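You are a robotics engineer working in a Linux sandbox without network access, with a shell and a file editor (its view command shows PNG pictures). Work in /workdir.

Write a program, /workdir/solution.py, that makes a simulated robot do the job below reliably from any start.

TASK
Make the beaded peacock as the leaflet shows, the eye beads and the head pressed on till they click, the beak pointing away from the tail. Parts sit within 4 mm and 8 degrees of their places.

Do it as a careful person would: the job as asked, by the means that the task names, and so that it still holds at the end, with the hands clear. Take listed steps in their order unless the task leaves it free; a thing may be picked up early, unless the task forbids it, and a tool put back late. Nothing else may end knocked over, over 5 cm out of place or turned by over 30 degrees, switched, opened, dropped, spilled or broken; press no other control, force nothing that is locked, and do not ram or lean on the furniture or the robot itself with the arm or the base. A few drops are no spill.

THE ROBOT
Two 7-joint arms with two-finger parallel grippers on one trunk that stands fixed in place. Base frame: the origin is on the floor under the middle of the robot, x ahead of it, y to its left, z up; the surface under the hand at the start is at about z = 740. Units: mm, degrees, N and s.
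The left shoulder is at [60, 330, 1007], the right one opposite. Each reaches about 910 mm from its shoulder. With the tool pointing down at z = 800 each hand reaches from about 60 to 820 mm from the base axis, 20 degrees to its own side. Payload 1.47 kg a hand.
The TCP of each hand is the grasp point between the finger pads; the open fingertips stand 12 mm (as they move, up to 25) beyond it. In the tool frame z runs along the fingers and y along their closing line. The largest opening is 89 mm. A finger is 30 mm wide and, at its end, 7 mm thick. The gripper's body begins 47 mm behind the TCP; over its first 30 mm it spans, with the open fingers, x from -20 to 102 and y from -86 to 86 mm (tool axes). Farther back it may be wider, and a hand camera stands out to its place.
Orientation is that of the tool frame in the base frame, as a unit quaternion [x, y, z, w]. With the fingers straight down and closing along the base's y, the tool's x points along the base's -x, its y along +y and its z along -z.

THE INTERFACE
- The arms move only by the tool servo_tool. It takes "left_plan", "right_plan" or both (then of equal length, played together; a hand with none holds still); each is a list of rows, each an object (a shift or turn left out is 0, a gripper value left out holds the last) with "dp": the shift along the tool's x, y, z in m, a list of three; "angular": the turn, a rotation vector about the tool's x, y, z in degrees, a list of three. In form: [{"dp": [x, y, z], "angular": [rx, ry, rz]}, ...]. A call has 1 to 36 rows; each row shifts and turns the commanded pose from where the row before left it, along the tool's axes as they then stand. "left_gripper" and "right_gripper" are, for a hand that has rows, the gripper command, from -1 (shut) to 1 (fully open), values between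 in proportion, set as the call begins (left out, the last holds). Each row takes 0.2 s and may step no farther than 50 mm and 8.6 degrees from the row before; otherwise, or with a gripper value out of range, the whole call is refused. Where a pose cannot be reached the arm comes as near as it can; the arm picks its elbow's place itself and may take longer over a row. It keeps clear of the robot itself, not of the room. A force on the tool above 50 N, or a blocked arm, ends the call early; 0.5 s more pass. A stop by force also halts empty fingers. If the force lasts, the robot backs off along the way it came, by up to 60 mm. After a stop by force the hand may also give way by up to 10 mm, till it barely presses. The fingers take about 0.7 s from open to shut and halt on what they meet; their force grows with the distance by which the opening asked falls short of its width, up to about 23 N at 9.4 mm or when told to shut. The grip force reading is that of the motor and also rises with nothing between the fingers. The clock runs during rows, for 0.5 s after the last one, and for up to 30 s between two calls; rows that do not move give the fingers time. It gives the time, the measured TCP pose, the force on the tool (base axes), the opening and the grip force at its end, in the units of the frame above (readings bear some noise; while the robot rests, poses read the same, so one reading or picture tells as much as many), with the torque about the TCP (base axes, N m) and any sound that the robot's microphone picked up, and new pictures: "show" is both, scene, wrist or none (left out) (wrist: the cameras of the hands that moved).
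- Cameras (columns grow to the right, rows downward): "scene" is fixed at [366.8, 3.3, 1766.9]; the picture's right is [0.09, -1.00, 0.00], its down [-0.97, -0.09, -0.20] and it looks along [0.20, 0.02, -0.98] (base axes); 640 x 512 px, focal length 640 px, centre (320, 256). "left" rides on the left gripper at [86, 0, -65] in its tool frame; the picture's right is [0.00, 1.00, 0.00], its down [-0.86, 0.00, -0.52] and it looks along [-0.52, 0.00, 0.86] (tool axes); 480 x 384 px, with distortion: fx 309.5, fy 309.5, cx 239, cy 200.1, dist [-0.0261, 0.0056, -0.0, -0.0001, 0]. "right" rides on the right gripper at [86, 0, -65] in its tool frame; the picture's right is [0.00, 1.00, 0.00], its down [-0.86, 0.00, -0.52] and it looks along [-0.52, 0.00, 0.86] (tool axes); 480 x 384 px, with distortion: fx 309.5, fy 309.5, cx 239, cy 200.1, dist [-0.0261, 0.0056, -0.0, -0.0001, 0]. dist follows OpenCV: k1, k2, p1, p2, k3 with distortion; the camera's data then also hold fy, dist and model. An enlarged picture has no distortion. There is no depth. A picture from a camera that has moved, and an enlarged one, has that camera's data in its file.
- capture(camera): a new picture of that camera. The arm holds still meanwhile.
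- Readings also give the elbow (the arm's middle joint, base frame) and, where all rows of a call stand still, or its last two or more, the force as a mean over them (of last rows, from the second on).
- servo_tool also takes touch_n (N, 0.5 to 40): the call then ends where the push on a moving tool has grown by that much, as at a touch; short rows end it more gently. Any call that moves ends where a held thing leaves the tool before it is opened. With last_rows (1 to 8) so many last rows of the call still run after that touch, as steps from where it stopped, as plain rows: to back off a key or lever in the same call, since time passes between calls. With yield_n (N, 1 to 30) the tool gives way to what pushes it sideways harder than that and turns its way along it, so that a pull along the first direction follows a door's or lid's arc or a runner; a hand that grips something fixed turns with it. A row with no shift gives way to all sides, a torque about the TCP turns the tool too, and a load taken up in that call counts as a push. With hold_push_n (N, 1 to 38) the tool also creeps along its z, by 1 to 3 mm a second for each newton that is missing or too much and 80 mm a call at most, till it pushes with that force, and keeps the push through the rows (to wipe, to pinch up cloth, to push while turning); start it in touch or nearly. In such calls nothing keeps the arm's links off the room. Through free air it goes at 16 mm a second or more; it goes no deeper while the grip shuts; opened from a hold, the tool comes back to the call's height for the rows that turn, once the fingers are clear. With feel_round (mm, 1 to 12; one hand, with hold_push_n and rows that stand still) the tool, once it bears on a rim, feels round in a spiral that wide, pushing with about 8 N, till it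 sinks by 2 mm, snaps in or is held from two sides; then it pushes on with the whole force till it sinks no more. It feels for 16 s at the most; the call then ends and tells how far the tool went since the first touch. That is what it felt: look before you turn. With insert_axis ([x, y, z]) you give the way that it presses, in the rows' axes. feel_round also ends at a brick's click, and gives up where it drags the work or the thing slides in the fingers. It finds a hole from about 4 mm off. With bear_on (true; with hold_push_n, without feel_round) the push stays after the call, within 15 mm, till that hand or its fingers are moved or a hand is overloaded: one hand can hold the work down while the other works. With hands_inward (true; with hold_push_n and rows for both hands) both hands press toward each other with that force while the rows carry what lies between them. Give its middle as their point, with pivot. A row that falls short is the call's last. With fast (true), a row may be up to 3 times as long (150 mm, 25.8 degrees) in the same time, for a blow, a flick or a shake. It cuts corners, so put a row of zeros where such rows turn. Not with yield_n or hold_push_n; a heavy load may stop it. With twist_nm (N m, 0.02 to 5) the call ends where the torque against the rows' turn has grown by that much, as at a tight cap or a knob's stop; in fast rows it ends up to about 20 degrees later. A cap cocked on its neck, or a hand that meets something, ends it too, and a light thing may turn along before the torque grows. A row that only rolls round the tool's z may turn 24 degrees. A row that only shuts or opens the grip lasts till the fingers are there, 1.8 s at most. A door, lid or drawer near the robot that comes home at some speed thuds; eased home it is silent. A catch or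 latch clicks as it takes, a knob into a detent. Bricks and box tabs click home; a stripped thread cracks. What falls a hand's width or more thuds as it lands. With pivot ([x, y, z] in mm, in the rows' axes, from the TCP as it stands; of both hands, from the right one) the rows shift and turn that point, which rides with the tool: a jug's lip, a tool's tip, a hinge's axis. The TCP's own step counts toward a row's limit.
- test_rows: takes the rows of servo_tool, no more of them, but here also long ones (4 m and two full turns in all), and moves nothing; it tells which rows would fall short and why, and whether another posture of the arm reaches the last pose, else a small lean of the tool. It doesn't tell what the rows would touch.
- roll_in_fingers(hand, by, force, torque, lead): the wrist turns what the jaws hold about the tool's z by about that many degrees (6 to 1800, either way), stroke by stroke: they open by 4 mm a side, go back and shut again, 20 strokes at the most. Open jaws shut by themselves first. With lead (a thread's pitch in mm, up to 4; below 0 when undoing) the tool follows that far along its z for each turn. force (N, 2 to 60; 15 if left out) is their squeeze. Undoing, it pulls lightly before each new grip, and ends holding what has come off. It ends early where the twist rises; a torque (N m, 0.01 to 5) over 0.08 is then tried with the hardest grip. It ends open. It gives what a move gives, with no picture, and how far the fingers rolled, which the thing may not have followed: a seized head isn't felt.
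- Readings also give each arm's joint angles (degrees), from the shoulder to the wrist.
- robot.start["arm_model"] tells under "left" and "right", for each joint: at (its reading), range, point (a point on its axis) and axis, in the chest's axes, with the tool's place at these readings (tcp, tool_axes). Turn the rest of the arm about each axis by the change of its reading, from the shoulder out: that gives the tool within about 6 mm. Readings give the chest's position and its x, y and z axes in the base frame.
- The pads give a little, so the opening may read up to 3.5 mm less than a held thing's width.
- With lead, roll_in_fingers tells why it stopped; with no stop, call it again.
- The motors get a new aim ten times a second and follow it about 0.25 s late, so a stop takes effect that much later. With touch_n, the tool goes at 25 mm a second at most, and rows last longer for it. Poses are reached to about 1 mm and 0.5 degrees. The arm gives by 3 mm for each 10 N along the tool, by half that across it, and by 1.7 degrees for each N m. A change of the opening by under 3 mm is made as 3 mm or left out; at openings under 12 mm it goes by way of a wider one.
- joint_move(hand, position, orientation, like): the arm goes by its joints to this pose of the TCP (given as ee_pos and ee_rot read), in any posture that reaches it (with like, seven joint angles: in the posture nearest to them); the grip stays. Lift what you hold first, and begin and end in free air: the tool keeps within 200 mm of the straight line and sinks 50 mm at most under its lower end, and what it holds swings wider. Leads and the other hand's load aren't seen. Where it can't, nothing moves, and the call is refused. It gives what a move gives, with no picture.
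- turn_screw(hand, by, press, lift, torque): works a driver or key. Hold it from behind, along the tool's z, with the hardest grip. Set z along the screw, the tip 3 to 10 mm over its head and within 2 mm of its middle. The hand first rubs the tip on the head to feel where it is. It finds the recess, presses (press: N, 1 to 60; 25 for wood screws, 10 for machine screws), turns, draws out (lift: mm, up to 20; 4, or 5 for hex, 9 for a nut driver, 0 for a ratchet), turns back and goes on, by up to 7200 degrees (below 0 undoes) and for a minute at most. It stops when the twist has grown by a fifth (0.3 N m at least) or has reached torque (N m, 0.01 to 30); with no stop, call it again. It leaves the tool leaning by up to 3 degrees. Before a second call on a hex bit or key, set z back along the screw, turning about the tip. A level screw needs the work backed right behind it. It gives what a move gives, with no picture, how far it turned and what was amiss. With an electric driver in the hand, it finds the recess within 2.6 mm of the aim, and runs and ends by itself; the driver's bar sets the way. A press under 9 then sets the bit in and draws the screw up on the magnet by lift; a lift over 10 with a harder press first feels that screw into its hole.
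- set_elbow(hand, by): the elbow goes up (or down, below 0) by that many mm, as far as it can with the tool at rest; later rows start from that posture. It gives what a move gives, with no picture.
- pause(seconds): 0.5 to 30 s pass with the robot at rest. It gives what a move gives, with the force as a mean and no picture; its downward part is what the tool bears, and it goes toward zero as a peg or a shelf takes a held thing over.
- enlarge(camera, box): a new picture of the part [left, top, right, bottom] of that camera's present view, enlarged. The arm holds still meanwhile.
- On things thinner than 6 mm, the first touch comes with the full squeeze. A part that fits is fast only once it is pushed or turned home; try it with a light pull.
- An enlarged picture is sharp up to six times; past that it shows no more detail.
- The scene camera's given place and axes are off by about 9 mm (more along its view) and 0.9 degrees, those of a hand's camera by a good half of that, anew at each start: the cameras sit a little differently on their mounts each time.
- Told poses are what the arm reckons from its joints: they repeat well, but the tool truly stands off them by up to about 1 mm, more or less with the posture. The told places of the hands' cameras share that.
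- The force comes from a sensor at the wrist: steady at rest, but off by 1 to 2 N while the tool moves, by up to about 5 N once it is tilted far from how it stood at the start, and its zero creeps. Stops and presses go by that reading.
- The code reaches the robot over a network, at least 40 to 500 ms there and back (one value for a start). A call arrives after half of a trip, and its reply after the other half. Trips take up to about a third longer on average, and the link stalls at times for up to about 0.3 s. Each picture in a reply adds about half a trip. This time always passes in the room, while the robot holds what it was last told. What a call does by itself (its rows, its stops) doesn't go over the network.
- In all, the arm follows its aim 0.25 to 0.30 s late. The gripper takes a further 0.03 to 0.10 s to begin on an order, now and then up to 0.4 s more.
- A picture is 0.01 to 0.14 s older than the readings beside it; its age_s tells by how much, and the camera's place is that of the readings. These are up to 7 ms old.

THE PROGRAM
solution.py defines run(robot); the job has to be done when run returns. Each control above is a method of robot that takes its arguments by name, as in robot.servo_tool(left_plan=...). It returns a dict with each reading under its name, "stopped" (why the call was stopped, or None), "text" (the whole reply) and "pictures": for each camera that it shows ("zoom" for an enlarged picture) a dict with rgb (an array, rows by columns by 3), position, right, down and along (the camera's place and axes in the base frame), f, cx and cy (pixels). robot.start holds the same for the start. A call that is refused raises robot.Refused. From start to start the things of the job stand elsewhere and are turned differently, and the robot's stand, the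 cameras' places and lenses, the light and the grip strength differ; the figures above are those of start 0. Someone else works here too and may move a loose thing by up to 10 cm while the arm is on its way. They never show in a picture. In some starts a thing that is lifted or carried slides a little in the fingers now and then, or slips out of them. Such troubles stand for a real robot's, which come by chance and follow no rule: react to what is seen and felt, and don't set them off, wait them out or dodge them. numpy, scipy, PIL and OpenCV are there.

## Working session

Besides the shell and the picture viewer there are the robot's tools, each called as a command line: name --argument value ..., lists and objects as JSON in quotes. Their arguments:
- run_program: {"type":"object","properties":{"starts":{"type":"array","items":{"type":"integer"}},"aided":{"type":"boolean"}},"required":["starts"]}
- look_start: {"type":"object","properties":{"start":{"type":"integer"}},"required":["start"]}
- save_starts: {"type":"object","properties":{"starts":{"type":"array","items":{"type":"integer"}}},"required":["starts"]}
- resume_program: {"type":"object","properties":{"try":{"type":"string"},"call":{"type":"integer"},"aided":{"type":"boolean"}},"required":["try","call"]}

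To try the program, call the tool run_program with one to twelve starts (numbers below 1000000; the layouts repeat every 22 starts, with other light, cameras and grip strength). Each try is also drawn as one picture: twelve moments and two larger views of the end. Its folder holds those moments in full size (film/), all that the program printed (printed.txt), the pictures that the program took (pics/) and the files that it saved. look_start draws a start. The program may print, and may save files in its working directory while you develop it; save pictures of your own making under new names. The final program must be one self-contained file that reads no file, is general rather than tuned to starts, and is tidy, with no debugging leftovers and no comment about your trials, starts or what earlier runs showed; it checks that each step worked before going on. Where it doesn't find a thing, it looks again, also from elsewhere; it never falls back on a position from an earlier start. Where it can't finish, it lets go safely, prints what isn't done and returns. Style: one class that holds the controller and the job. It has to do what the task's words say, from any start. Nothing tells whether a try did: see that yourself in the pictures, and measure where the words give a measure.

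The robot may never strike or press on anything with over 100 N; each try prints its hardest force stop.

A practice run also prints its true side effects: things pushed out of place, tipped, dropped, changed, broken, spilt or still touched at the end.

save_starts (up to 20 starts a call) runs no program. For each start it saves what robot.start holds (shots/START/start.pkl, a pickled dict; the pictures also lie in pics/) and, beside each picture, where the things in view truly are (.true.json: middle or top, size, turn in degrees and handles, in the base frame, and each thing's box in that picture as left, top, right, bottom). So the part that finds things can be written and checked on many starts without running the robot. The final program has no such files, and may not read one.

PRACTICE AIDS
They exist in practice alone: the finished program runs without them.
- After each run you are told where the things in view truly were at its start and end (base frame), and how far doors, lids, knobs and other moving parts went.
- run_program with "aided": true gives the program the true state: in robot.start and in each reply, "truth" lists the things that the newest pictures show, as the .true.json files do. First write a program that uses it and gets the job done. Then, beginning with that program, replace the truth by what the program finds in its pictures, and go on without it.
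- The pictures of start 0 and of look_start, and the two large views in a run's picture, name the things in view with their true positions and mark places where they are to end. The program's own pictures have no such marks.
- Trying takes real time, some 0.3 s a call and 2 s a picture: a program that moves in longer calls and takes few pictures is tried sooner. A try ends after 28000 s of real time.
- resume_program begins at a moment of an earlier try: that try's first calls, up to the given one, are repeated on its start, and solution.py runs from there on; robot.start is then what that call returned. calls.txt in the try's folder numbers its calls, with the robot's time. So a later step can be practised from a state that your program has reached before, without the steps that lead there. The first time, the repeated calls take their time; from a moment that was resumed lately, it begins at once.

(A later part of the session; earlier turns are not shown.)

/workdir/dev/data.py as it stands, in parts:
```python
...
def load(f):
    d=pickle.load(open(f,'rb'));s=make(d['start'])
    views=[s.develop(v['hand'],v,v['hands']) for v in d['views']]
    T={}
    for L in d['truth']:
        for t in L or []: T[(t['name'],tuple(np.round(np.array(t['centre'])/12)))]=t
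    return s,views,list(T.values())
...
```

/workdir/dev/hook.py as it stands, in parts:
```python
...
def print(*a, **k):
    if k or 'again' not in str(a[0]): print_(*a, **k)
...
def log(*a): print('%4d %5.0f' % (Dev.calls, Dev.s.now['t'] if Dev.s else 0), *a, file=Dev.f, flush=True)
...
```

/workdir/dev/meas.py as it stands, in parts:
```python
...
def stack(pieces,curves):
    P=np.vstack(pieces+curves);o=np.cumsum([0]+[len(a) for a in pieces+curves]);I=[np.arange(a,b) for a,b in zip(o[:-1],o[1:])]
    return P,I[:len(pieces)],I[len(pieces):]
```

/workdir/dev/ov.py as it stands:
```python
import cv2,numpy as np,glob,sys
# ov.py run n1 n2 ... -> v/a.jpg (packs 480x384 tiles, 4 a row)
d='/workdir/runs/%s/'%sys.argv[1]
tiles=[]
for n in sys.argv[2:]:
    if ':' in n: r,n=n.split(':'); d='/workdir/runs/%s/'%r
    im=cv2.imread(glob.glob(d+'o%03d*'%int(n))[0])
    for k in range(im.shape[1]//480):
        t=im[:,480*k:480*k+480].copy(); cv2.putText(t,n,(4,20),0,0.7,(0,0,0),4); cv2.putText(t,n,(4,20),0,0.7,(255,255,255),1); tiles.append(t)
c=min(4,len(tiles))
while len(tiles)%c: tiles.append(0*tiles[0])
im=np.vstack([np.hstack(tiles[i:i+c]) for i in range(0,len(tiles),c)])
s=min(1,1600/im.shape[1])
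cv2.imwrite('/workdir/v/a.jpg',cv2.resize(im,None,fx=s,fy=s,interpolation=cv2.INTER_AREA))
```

View /workdir/v/a.jpg

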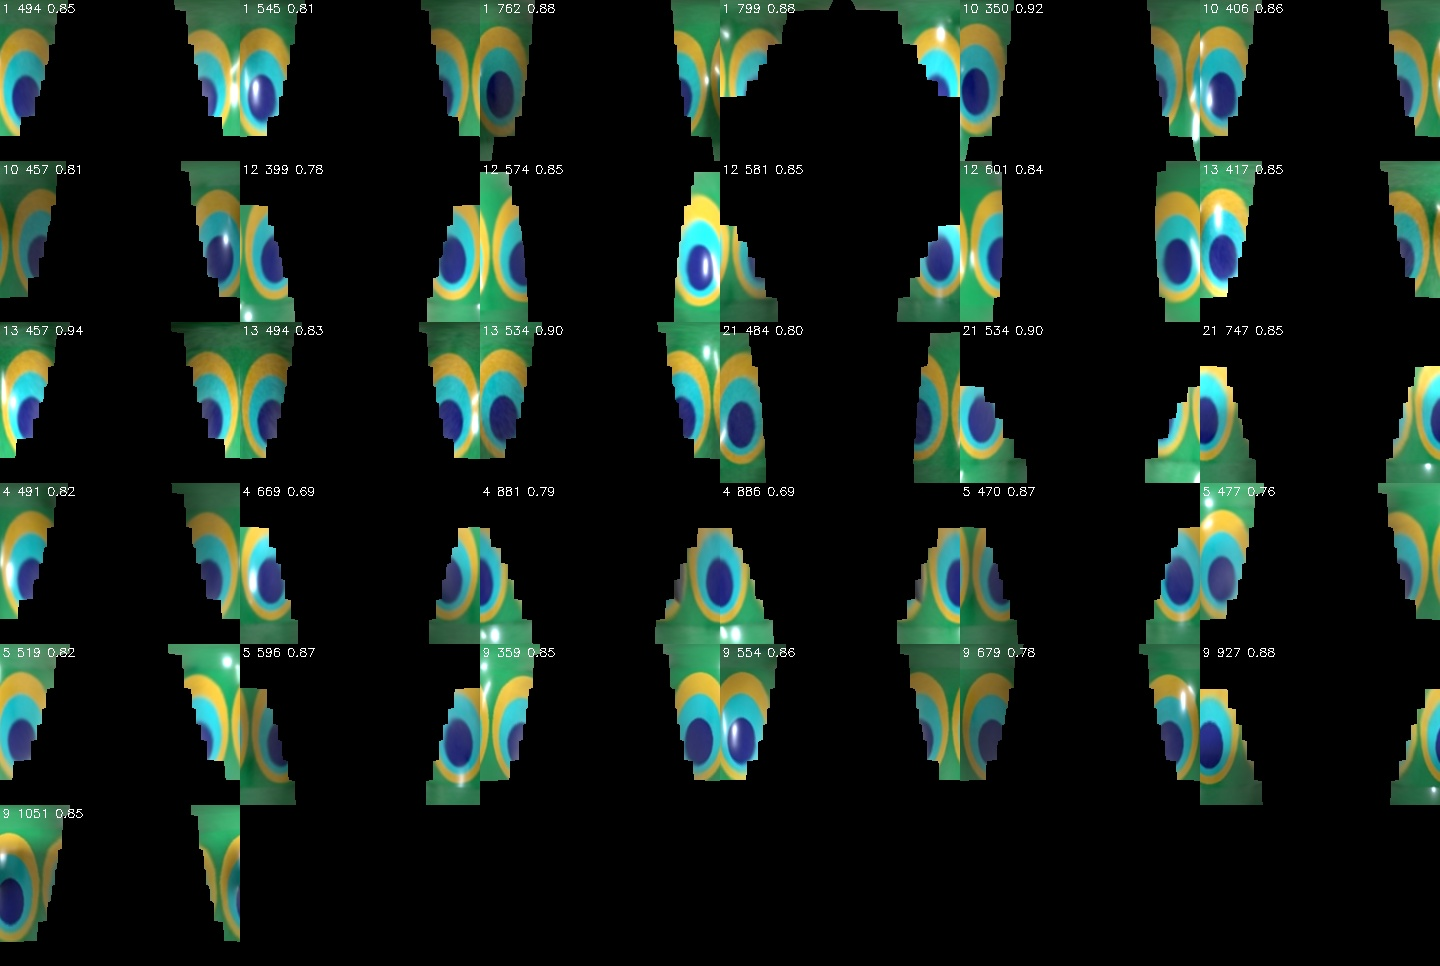

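```bash
cd /workdir && cat > /tmp/t2.py <<'E'
import pickle,numpy as np,cv2
from scipy.optimize import minimize
D=pickle.load(open('/tmp/tex.pkl','rb'))
H=np.arange(-20,20.1,0.25)[:,None];A=np.arange(0,360,1.5)[None]
names=['green','gold','teal','blue']
def lab(x,roll,soft=0.06):
    a=(A-roll+60)%120-60;ins=[1/(1+np.exp(np.clip((np.hypot((H-h)/b,a/w)-1)/soft,-30,30))) for h,b,w in x.reshape(3,3)]
    return np.stack([1-ins[0],ins[0]-ins[1],ins[1]-ins[2],ins[2]])
x=np.array([-.5,13.4,55,-1.5,9.7,40,-4,5.7,22.])
M=[np.stack([m[n] for n in names])/255*ok for im,ok,m in D]
for it in range(3):
    rolls=np.arange(0,120,1.5);L=[lab(x,r) for r in rolls]
    best=[int(np.argmax([(l*m).sum() for l in L])) for m in M]
    S=sum(np.roll(m,-b,2) for m,b in zip(M,best));N=sum(np.roll(ok,-b,1) for (_,ok,_),b in zip(D,best))
    x=minimize(lambda x:-(lab(x,0)*S).sum(),x,method='Powell').x;print(x.round(1))
l=lab(x,0,0.001)
for i,n in enumerate(names):
    print(n,{k:round(float(sum((np.roll(m[k]*ok,-b,1)*l[i]).sum() for (_,ok,m),b in zip(D,best))/255/(N*l[i]).sum()),2) for k in names+['cloth','vivid']})
print(np.round([(np.roll(m,-b,2)*l).sum()/ok.sum() for m,b,(_,ok,_) in zip(M,best,D)],2))
print(np.round([max((m*q[:,::-1]).sum() for q in L)/ok.sum() for m,b,(_,ok,_) in zip(M,best,D)],2))
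E
python3 /tmp/t2.py
```

```text
[-0.1 12.6 60.1 -2.3  9.4 46.9 -4.5  5.  30.9]
[-0.2 12.7 60.  -2.4  9.6 47.3 -4.6  5.1 32.7]
[-0.3 12.8 60.1 -2.4  9.6 47.3 -4.6  5.2 32.8]
green {'green': 0.9, 'gold': 0.09, 'teal': 0.0, 'blue': 0.0, 'cloth': 0.0, 'vivid': 0.98}
gold {'green': 0.19, 'gold': 0.72, 'teal': 0.07, 'blue': 0.0, 'cloth': 0.0, 'vivid': 0.95}
teal {'green': 0.06, 'gold': 0.08, 'teal': 0.74, 'blue': 0.04, 'cloth': 0.07, 'vivid': 0.9}
blue {'green': 0.01, 'gold': 0.02, 'teal': 0.15, 'blue': 0.71, 'cloth': 0.09, 'vivid': 0.89}
[0.85 0.82 0.78 0.86 0.73 0.81 0.84 0.8  0.74 0.8  0.82 0.83 0.87 0.86
 0.83 0.8  0.81 0.73 0.87 0.82 0.7  0.7  0.79 0.82 0.86 0.78 0.83 0.82
 0.85 0.71 0.73]
[0.52 0.53 0.53 0.62 0.54 0.52 0.52 0.5  0.5  0.62 0.53 0.52 0.53 0.49
 0.51 0.52 0.64 0.54 0.53 0.54 0.53 0.53 0.55 0.53 0.53 0.53 0.51 0.53
 0.51 0.54 0.53]
```

```bash
cd /workdir && cat >> /tmp/t2.py <<'E'
I=sum(np.roll(im*ok[...,None],-b,1) for (im,ok,_),b in zip(D,best))
I=I.reshape(161,3,80,3).sum(1)/np.maximum(N.reshape(161,3,80).sum(1),1)[...,None]
I=np.roll(I,40,1);l2=np.roll(l[:,:,:80],40,2)
Mo=np.tensordot(l2,np.array([[.2,.8,.4],[1,.8,.2],[.2,.9,.9],[.2,.2,.7]]),(0,0))
cv2.imwrite('/workdir/v/a.jpg',cv2.resize(np.clip(np.hstack([I*170,Mo*255]),0,255).astype(np.uint8)[::-1,:,::-1],None,fx=3,fy=3))
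E
python3 /tmp/t2.py >/dev/null
```

```text
(no output)
```

View /workdir/v/a.jpg

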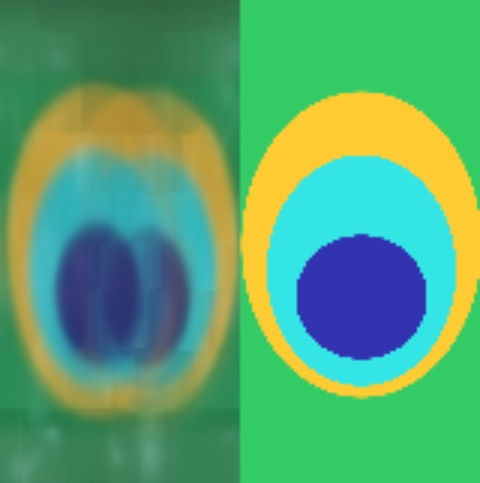

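```bash
cd /workdir && sed -i 's/(A-roll+60)%120-60/(A-roll+45)%90-45/; s/np.arange(0,120,1.5)/np.arange(0,90,1.5)/; s/13.4,55,-1.5,9.7,40/13.4,42,-1.5,9.7,32/; s/161,3,80/161,4,60/g; s/np.roll(I,40,1)/np.roll(I,30,1)/; s/l\[:,:,:80\],40/l[:,:,:60],30/' /tmp/t2.py && python3 /tmp/t2.py
```

```text
[-0.4 13.1 42.8 -2.3  9.6 32.1 -4.5  5.3 18.1]
[-0.4 13.1 42.8 -2.3  9.6 32.1 -4.5  5.3 18.1]
[-0.4 13.1 42.8 -2.3  9.6 32.1 -4.5  5.3 18.1]
green {'green': 0.93, 'gold': 0.06, 'teal': 0.0, 'blue': 0.0, 'cloth': 0.0, 'vivid': 0.99}
gold {'green': 0.13, 'gold': 0.81, 'teal': 0.05, 'blue': 0.0, 'cloth': 0.0, 'vivid': 0.95}
teal {'green': 0.05, 'gold': 0.02, 'teal': 0.82, 'blue': 0.03, 'cloth': 0.07, 'vivid': 0.9}
blue {'green': 0.0, 'gold': 0.0, 'teal': 0.03, 'blue': 0.85, 'cloth': 0.11, 'vivid': 0.88}
[0.9  0.89 0.85 0.91 0.79 0.87 0.91 0.86 0.75 0.9  0.87 0.88 0.92 0.91
 0.89 0.84 0.89 0.87 0.92 0.89 0.8  0.8  0.88 0.88 0.9  0.86 0.88 0.89
 0.91 0.84 0.88]
[0.56 0.57 0.57 0.66 0.59 0.56 0.56 0.51 0.49 0.64 0.54 0.56 0.57 0.52
 0.56 0.52 0.65 0.6  0.56 0.55 0.57 0.57 0.56 0.57 0.57 0.54 0.54 0.58
 0.54 0.59 0.6 ]
```

```bash
cd /workdir && for s in 5 10 12 13; do echo "## $s"; awk '/inspect/{exit} {print}' runs/020_start$s/log.txt | grep -B2 -e SETBACK -e 'TRAVEL F' | cut -c1-250; done; echo; grep -h took runs/020_start*/log.txt | awk '{print $9}' | sort -n | awk '{a[NR]=$1} END{print a[1],a[int(NR/4)],a[int(NR/2)],a[NR]}'; for s in 1 4 5 9 10 12 13 21; do grep took runs/020_start$s/log.txt | awk '$7>26 && $7<28{printf "%s ",$9}'; echo; done; grep -h 'roll' runs/0{18,19,20}_start*/log.txt | cut -c1-100
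```

```text
## 5
  73   138 == plan quill 4 left cost 0.8 [682.2, 364.7, 799.0] up 1.00 slant 45 h 26 w 4.0 gc 0.0 None cpu 3
  82   156 check quill moved [-0.0, -0.7, -0.0] agree 0.12 of 48 o004
  82   156 SETBACK quill 4 the quill is no longer there
--
 171   316 == plan quill 3 left cost 1.1 [680.7, 235.3, 799.1] up 1.00 slant 45 h 26 w 4.0 gc 0.0 None cpu 3
 180   339 check quill moved [0.3, -1.2, 0.1] agree 0.38 of 48 o011
 180   339 SETBACK quill 3 the quill is no longer there
--
 215   403 took opening 4.1 of 4.0 grip 24.8
 216   403 REFUSED joint_move {'position': [480.5, 204.3, 961.6], 'like': [2.9, -24.5, 17.7, 159.5, 14.2, 4.9, 5.4]} left [27.1, 22.1, -13.8, 130.6, 16.0, -19.5, -4.7] it found no way there; nothing moved
 223   421 TRAVEL FAILED right [489.8, 105.3, 864.4] at [671.9, -135.2, 960.3] q [-7.8, 46.1, 9.9, 69.1, 54.1, 87.6, -90.9] want [72.2, 56.9, -7.8, 71.1, -60.0, 93.0, -153.8] None
--
 460   844 == plan eye 4 right cost 2.2 [749.1, -301.7, 753.5] up 0.00 slant 90 h -3 w 27.2 gc 0.4 None cpu 1
 470   864 check eye moved [2.3, 1.1, -0.0] agree 0.90 of 87 o036
 470   864 SETBACK eye 4 the eye needs another grasp
## 10
 169   336 confirm [0.2, 0.5, 1.1] tilt 0.9  [16, 116] [56, 133] o012
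 169   336 == plan quill 2 left cost 1.1 [619.0, 99.2, 799.2] up 1.00 slant 15 h 26 w 4.0 gc 0.0 None cpu 3
 170   342 TRAVEL FAILED right [430.0, -360.0, 1030.0] at [505.8, 44.2, 865.5] q [67.8, 60.5, -11.0, 63.2, -49.2, 101.4, 49.8] want [-4.6, -41.6, -1.1, 151.5, 2.6, 43.6, -7.0] None
--
 233   458 check navy moved [-0.1, 0.4, -0.1] agree 0.69 of 65 o019
 237   466 took opening 18.3 of 18.5 grip 27.9
 247   489 TRAVEL FAILED right [618.6, -288.8, 1028.2] at [425.0, -38.1, 876.3] q [76.6, 44.2, -8.0, 106.6, -65.9, 102.7, 122.4] want [-10.2, 28.3, 2.8, 71.9, 27.4, 95.4, 13.2] None
--
 583  1074 check body moved [0.2, 0.1, -0.4] agree 0.86 of 108 o046
 587  1082 took opening 37.7 of 37.8 grip 28.3
 591  1090 TRAVEL FAILED left [399.1, -172.9, 874.4] at [429.7, 420.3, 1030.2] q [-12.8, -38.8, -3.8, 149.6, 7.3, 43.6, -20.6] want [86.1, 58.2, -11.9, 70.4, -59.1, 95.0, 61.7] None
 596  1100 TRAVEL FAILED left [399.1, -172.9, 874.4] at [577.2, -31.5, 1055.2] q [25.2, 27.6, 4.4, 68.6, 16.9, 79.2, -14.2] want [86.1, 58.2, -11.9, 70.4, -59.1, 95.0, 61.7] None
--
 606  1117 == plan head None right cost 8.7 [686.9, -316.5, 750.3] up 0.01 slant 60 h 0 w 15.8 gc 0.7 ('rest', [400.0, 0.0, 770.0], 'up 1.0') cpu 12
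 616  1149 check head moved [-0.3, -0.1, -0.7] agree 0.82 of 145 o049
 616  1149 SETBACK head None the head needs another grasp
--
 639  1206 check head moved [-1.1, 0.3, 0.5] agree 0.72 of 130 o052
 643  1214 took opening 17.6 of 18.5 grip 27.9
 647  1221 TRAVEL FAILED right [416.7, 47.8, 891.8] at [430.4, -360.2, 1029.8] q [-4.4, -41.4, -1.3, 151.4, 2.4, 43.6, -6.7] want [79.5, 38.4, -8.6, 99.5, -60.6, 91.6, 103.3] None
 653  1239 TRAVEL FAILED right [580.9, -182.8, 918.2] at [402.3, 42.6, 870.3] q [80.7, 36.4, -6.9, 108.5, -67.1, 88.0, 77.5] want [-2.3, 40.4, 2.3, 75.3, 36.0, 98.0, 96.2] None
 653  1239 TRAVEL FAILED right [579.4, -190.5, 907.4] at [402.3, 42.6, 870.3] q [80.7, 36.4, -6.9, 108.5, -67.1, 88.0, 77.5] want [-15.0, 41.4, 8.6, 88.3, 53.7, 95.1, -85.7] None
## 12
 227   388 comb plan navy [687.6, 222.9, 766.1] ('left', 'cost -5.8', 'draw', [-7.2, 27.0, -0.0], 'off', [-13.5, -3.6, 23.3], 'lean 0', 'open 27') cpu 2
 233   410 check navy moved [0.4, 0.2, -0.2] agree 0.90 of 72 o019
 237   420 SETBACK navy 4 the navy had to be drawn into the open
--
 477   826 confirm [0.4, 3.4, 1.1] tilt 1.9  [50, 61] [62, 87] o039
 477   826 == plan eye 1 right cost 3.7 [751.3, -259.4, 762.5] up 0.04 slant 75 h -3 w 27.2 gc 0.7 None cpu 3
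 483   839 TRAVEL FAILED right [758.0, -256.7, 829.9] at [750.5, -6.9, 945.7] q [41.3, 44.6, -14.2, 70.8, -37.1, 43.1, 70.0] want [3.8, 45.3, 1.8, 77.8, 3.5, 44.6, -19.1] None
 483   839 SETBACK eye 1 the hand did not get there
--
 567   960 == plan eye 2 right cost 4.1 [813.2, -288.6, 753.5] up 0.05 slant 30 h -3 w 27.2 gc 0.7 None cpu 3
 574   975 check eye moved [2.4, 2.4, -0.1] agree 0.81 of 93 o046
 574   975 SETBACK eye 2 the eye needs another grasp
--
 680  1156 == plan head None right cost 10.2 [573.8, -227.2, 748.8] up 0.01 slant 60 h 0 w 15.0 gc 3.0 ('rest', [440.0, 0.0, 770.0], 'up 1.0') cpu 10
 685  1173 check head moved [0.3, 0.3, 0.0] agree 0.77 of 148 o055
 685  1173 SETBACK head None the head needs another grasp
## 13
 295   562 check teal moved [-0.4, 0.2, 0.5] agree 0.95 of 76 o025
 299   570 took opening 18.4 of 18.5 grip 23.1
 309   586 TRAVEL FAILED right [345.1, -36.7, 1006.6] at [642.9, -152.9, 983.6] q [-7.9, 40.4, 7.9, 72.3, 50.8, 92.1, -13.3] want [48.9, -34.7, 2.7, 155.7, -45.1, 29.0, -105.2] None
 309   586 TRAVEL FAILED right [322.7, 59.2, 965.3] at [642.9, -152.9, 983.6] q [-7.9, 40.4, 7.9, 72.3, 50.8, 92.1, -13.3] want [85.7, 19.2, -1.9, 113.1, -61.1, 93.5, -142.6] None
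--
 333   634 took opening 18.9 of 18.5 grip 22.5
 340   645 REFUSED joint_move {'position': [270.0, 154.8, 932.6], 'like': [93.5, 31.8, 1.1, 109.8, -78.7, 95.1, 91.3]} right [42.2, -4.8, 2.4, 130.7, -38.5, 69.1, 42.5] it found no way there; nothing moved
 341   652 TRAVEL FAILED right [448.1, 131.2, 921.7] at [338.1, 85.5, 934.0] q [70.4, 25.0, 15.2, 113.6, -73.6, 94.3, 82.1] want [79.2, 33.0, -7.9, 110.4, -93.3, 77.9, 92.3] None

20.0 25.3 27.6 28.6
27.5 27.2 27.6 28.1 28.3 27.8 27.7 
28.2 27.9 27.9 27.8 27.8 27.8 
27.9 28.0 28.2 28.6 28.0 
26.3 27.0 26.7 26.7 26.8 26.6 
27.7 27.4 28.4 27.5 27.6 
28.0 28.4 28.1 27.6 27.9 27.9 
23.4 23.3 22.8 22.7 22.4 
27.7 27.8 28.0 27.9 27.7 28.1 27.9 28.0 
 498   905 confirm [-0.1, -0.3, -0.5] tilt 0.5 roll 0 [56, 51] [165, 163] o051
 741  1202 confirm [-0.1, 0.2, -1.1] tilt 0.4 roll 2 [67, 25] [119, 166] o064
 660  1030 confirm [0.1, -0.2, -0.4] tilt 0.2 roll 0 [112, 71] [164, 127] o054
 902  1484 confirm [-0.1, -0.3, 0.5] tilt 0.2 roll 1 [86, 54] [140, 106] o061
 786  1236 confirm [-1.2, 0.3, 0.6] tilt 0.9 roll 1 [65, 89] [113, 142] o059
 917  1661 confirm [-0.2, 0.0, 0.3] tilt 0.6 roll 0 [55, 83] [111, 111] o062
 917  1643 confirm [-0.3, -0.6, -0.3] tilt 0.5 roll 1 [98, 91] [150, 151] o066
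 677  1275 confirm [0.2, 0.0, -0.2] tilt 0.2 roll 1 [77, 78] [129, 123] o054
 687  1296 confirm [-0.7, 0.0, -0.7] tilt 0.5 roll 1 [74, 74] [134, 130] head
 742  1267 confirm [-0.6, -0.5, -0.1] tilt 0.5 roll 2 [58, 83] [114, 149] o060
 669  1225 confirm [-0.5, 0.1, -0.2] tilt 0.5 roll 1 [23, 102] [40, 149] o053
 885  1463 confirm [-0.4, -0.8, 0.5] tilt 0.4 roll 2 [76, 118] [141, 151] o065
1029  1815 confirm [-0.2, -0.5, -0.7] tilt 0.3 roll 0 [75, 105] [132, 162] o065
1396  2510 confirm [-0.5, 0.8, -1.3] tilt 0.6 roll 1 [70, 64] [130, 133] head
 723  1279 confirm [0.2, 0.4, 0.5] tilt 0.1 roll 1 [61, 97] [132, 149] o056
```

```bash
cd /workdir && awk '/inspect/{f=1} f{print}' runs/020_start10/log.txt | cut -c1-150 | head -24;  awk '/inspect/{f=1} f{print}' runs/020_start5/log.txt | cut -c1-150 | head -12; python3 - <<'E'
import re,glob,numpy as np
rows={}
for f in glob.glob('/workdir/runs/020_start*/log.txt'):
    for l in open(f):
        m=re.search(r'== plan (\w+)',l)
        if m: kind=m[1]
        if ' thread True' in l:
            a=re.findall(r'\[(\S+) (\S+) (\S+)\] F\[(\S+) (\S+) (\S+)\]',l); v=np.array(a[-1],float)
            rows.setdefault(kind,[]).append((np.hypot(*v[:2]),np.hypot(*v[3:5]),v[2],len(a)))
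for k,v in rows.items():
    v=np.array(v);print(k,len(v),'off',np.sort(v[:,0])[[len(v)//2,-3,-2,-1]].round(1),'F',np.sort(v[:,1])[[len(v)//2,-3,-2,-1]].round(1),'z',np.sort(v[:,2])[[0,len(v)//2,-3,-2,-1]],'calls',np.sort(v[:,3])[[len(v)//2,-5,-4,-3,-2,-1]])
E
```

```text
 677  1275 inspect
 678  1277 TRAVEL FAILED left [430.0, 420.0, 1030.0] at [501.2, -56.7, 924.7] q [43.9, 15.0, -1.7, 109.6, -5.1, 41.2, 21.1] want [-13.5, -38.6, -3.0, 
 687  1296 confirm [-0.6, -0.2, -0.3] tilt 0.6  [21, 11] [37, 20] quill
 687  1296 confirm [0.5, 0.8, -0.7] tilt 1.0  [6, 22] [17, 39] quill
 687  1296 confirm [-0.1, -0.7, 0.0] tilt 0.8  [20, 15] [36, 27] quill
 687  1296 confirm [-0.1, 0.9, -0.1] tilt 0.9  [16, 20] [38, 36] quill
 687  1296 confirm [-0.2, 0.9, 0.3] tilt 0.9  [19, 23] [39, 39] quill
 687  1296 confirm [-1.1, -1.7, 1.2] tilt 1.7  [48, 46] [50, 52] navy
 687  1296 confirm [0.7, 1.6, 1.7] tilt 1.6  [43, 47] [48, 51] navy
 687  1296 confirm [0.0, 0.6, 0.3] tilt 0.5  [46, 44] [48, 49] navy
 687  1296 confirm [0.4, -1.3, 0.4] tilt 1.1  [44, 40] [51, 42] teal
 687  1296 confirm [-0.3, 1.4, 0.7] tilt 1.2  [40, 44] [44, 47] teal
 687  1296 confirm [-1.7, -2.7, 1.5] tilt 1.8  [68, 49] [83, 59] eye
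 687  1296 confirm [1.1, 2.1, 1.7] tilt 1.3  [31, 61] [34, 80] eye
 687  1296 confirm [0.8, -1.6, 0.3] tilt 1.0  [53, 20] [78, 29] eye
 687  1296 confirm [-0.7, 1.5, 0.8] tilt 0.9  [52, 43] [68, 54] eye
 687  1296 confirm [0.2, 0.9, 0.4] tilt 0.5  [28, 51] [43, 74] eye
 687  1296 confirm [-0.5, 0.3, -0.7] tilt 0.8  [58, 54] [72, 73] body
 687  1296 confirm [-0.7, 0.0, -0.7] tilt 0.5 roll 1 [74, 74] [134, 130] head
 687  1296 inspected o055
 689  1303 end cpu 147 MB 1292 []
 723  1279 inspect
 730  1290 confirm [0.2, -0.2, 1.2] tilt 0.5  [22, 9] [42, 17] quill
 730  1290 confirm [-0.1, 0.6, 0.9] tilt 0.6  [15, 15] [19, 37] quill
 730  1290 confirm [0.0, -0.9, 1.2] tilt 1.0  [18, 20] [38, 34] quill
 730  1290 confirm [-0.5, 0.3, 1.4] tilt 0.5  [12, 19] [26, 36] quill
 730  1290 confirm [0.5, -0.7, 7.8] tilt 0.8  [23, 21] [39, 40] quill
 730  1290 inspected o057
 730  1290 == no plan quill 2
 730  1290 comb plan quill [593.8, 19.4, 854.5] None cpu 2
 730  1290 SETBACK quill 2 no quill can be brought to its place
 730  1290 survey
 762  1353 search_seat quill 2 False 0.26
quill 40 off [0.4 1.  1.1 3.8] F [0.6 2.3 2.3 2.6] z [-0.6  0.5  1.5  1.6  4.8] calls [ 2.  4.  4.  4.  5. 14.]
navy 24 off [0.9 1.4 1.4 1.5] F [0.4 0.9 1.1 1.5] z [-0.9  0.2  0.7  0.8  1.2] calls [2. 3. 3. 3. 3. 4.]
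teal 16 off [0.7 1.  1.1 1.1] F [0.5 0.7 0.8 0.9] z [-0.8  0.3  0.7  0.9  1.3] calls [2. 2. 2. 3. 3. 4.]
eye 38 off [0.8 3.5 3.7 6.2] F [0.5 0.9 1.7 4.2] z [0.9 1.8 2.5 2.6 2.6] calls [ 3.  4.  4. 12. 16. 26.]
body 7 off [0.7 0.7 0.8 1. ] F [0.8 1.  1.3 3.5] z [0.  0.4 0.4 0.6 0.7] calls [3. 2. 3. 3. 4. 5.]
head 7 off [0.5 0.6 0.6 0.8] F [2.1 2.4 2.4 2.8] z [5.2 5.6 5.9 5.9 6.3] calls [ 8.  7.  8.  8. 11. 12.]
```

```bash
cd /workdir && python3 dev/ov.py 020_start5 4 11 57 36 020_start10:49 020_start12:46 55 020_start4:59; grep -n -B6 -A3 'body has left' runs/020_start4/log.txt | cut -c1-200
```

```text
196- 927  1644 STOPPED servo_tool stopped in row 1 (right hand): the held thing left the tool; the commanded pose is now the measured one
197- 928  1647 press_tip True opening 13.1 [-0.1 0.3 58.3] F[-0.1 0.1 0.1] | [-0.1 0.2 57.9] F[-0.0 0.2 0.3] | [-0.4 -0.0 48.5] F[-0.4 -0.0 0.3] | [-0.2 -0.4 47.9] F[0.1 -0.0 1.4] | [-0.6 0.5 47.8] F[
198- 931  1648 confirm [0.9, -2.3, -0.9] tilt 1.3  [42, 59] [74, 87] o058
199- 931  1648 == plan body None right cost 1.6 [529.4, -374.3, 761.3] up 1.00 slant 30 h 0 w 37.8 gc 0.4 None cpu 1
200- 938  1662 check body moved [-0.9, -0.6, -0.2] agree 0.90 of 108 o059
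201- 942  1669 STOPPED servo_tool stopped in row 5 (right hand): the held thing left the tool; the commanded pose is now the measured one
202: 942  1671 SETBACK body None the body has left the fingers
203- 942  1671 survey
204- 964  1708 surveyed ([592.5, -46.0, 740.7], -90.0, 'agree 0.87') missing [] [('body', 525, -375, 761), ('head', 573, -249, 759)]
205- 964  1708 == plan body None right cost 1.6 [525.0, -375.2, 761.3] up 1.00 slant 30 h 0 w 37.8 gc 0.4 None cpu 1
```

View /workdir/v/a.jpg

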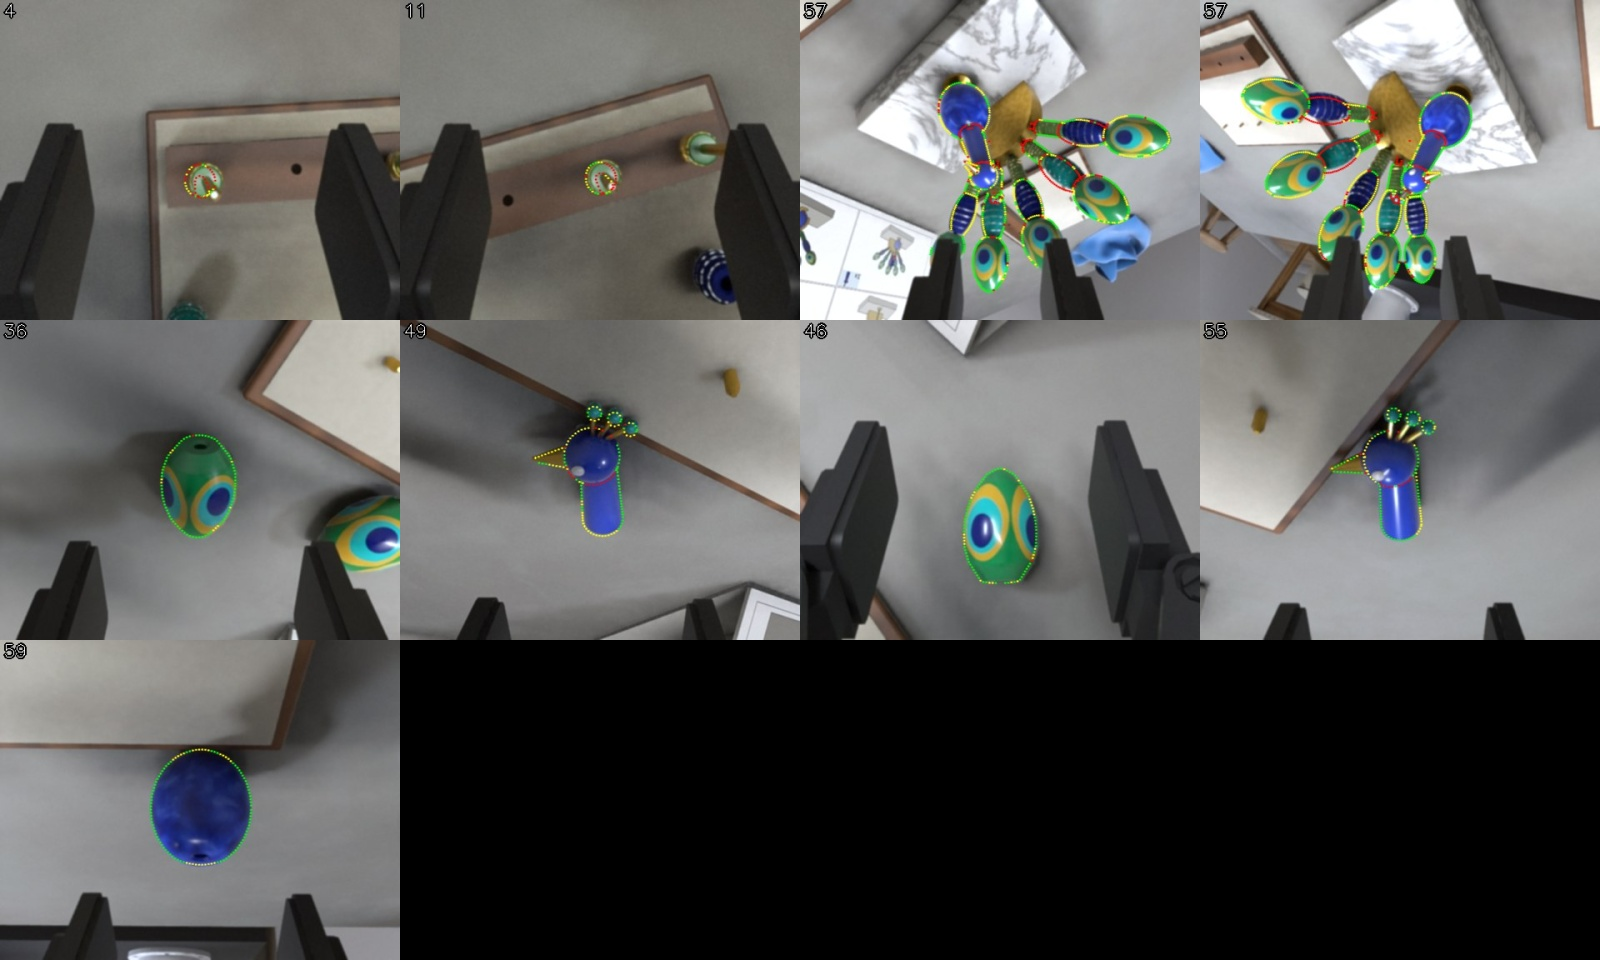

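```bash
cd /workdir && cat > /tmp/t3.py <<'E'
import pickle,numpy as np,cv2
tiles=[]
xs,ys=np.arange(1200,99,-5.),np.arange(900,-901,-5.)
P=np.stack(np.meshgrid(ys,xs)[::-1]+(np.full((len(xs),len(ys)),740.),),-1)
for n in range(22):
    c=pickle.load(open(f'/workdir/shots/{n}/start.pkl','rb'))['pictures']['scene']
    L=(P-c['position'])@np.array([c['right'],c['down'],c['along']]).T
    px=(L[...,:2]/L[...,2:]*c['f']+[c['cx'],c['cy']]).astype(np.float32)
    im=cv2.remap(np.ascontiguousarray(c['rgb'][...,::-1]),px,None,1)
    for y in (600,-600): cv2.line(im,((900-y)//5,0),((900-y)//5,300),(0,0,255))
    cv2.line(im,(0,(1200-300)//5),(400,(1200-300)//5),(0,0,255))
    cv2.putText(im,str(n),(2,14),0,.5,(255,255,255));tiles.append(im)
tiles+=[0*im]*2
cv2.imwrite('/workdir/v/a.jpg',np.vstack([np.hstack(tiles[i:i+4]) for i in range(0,24,4)]))
E
python3 /tmp/t3.py
```

```text
(no output)
```

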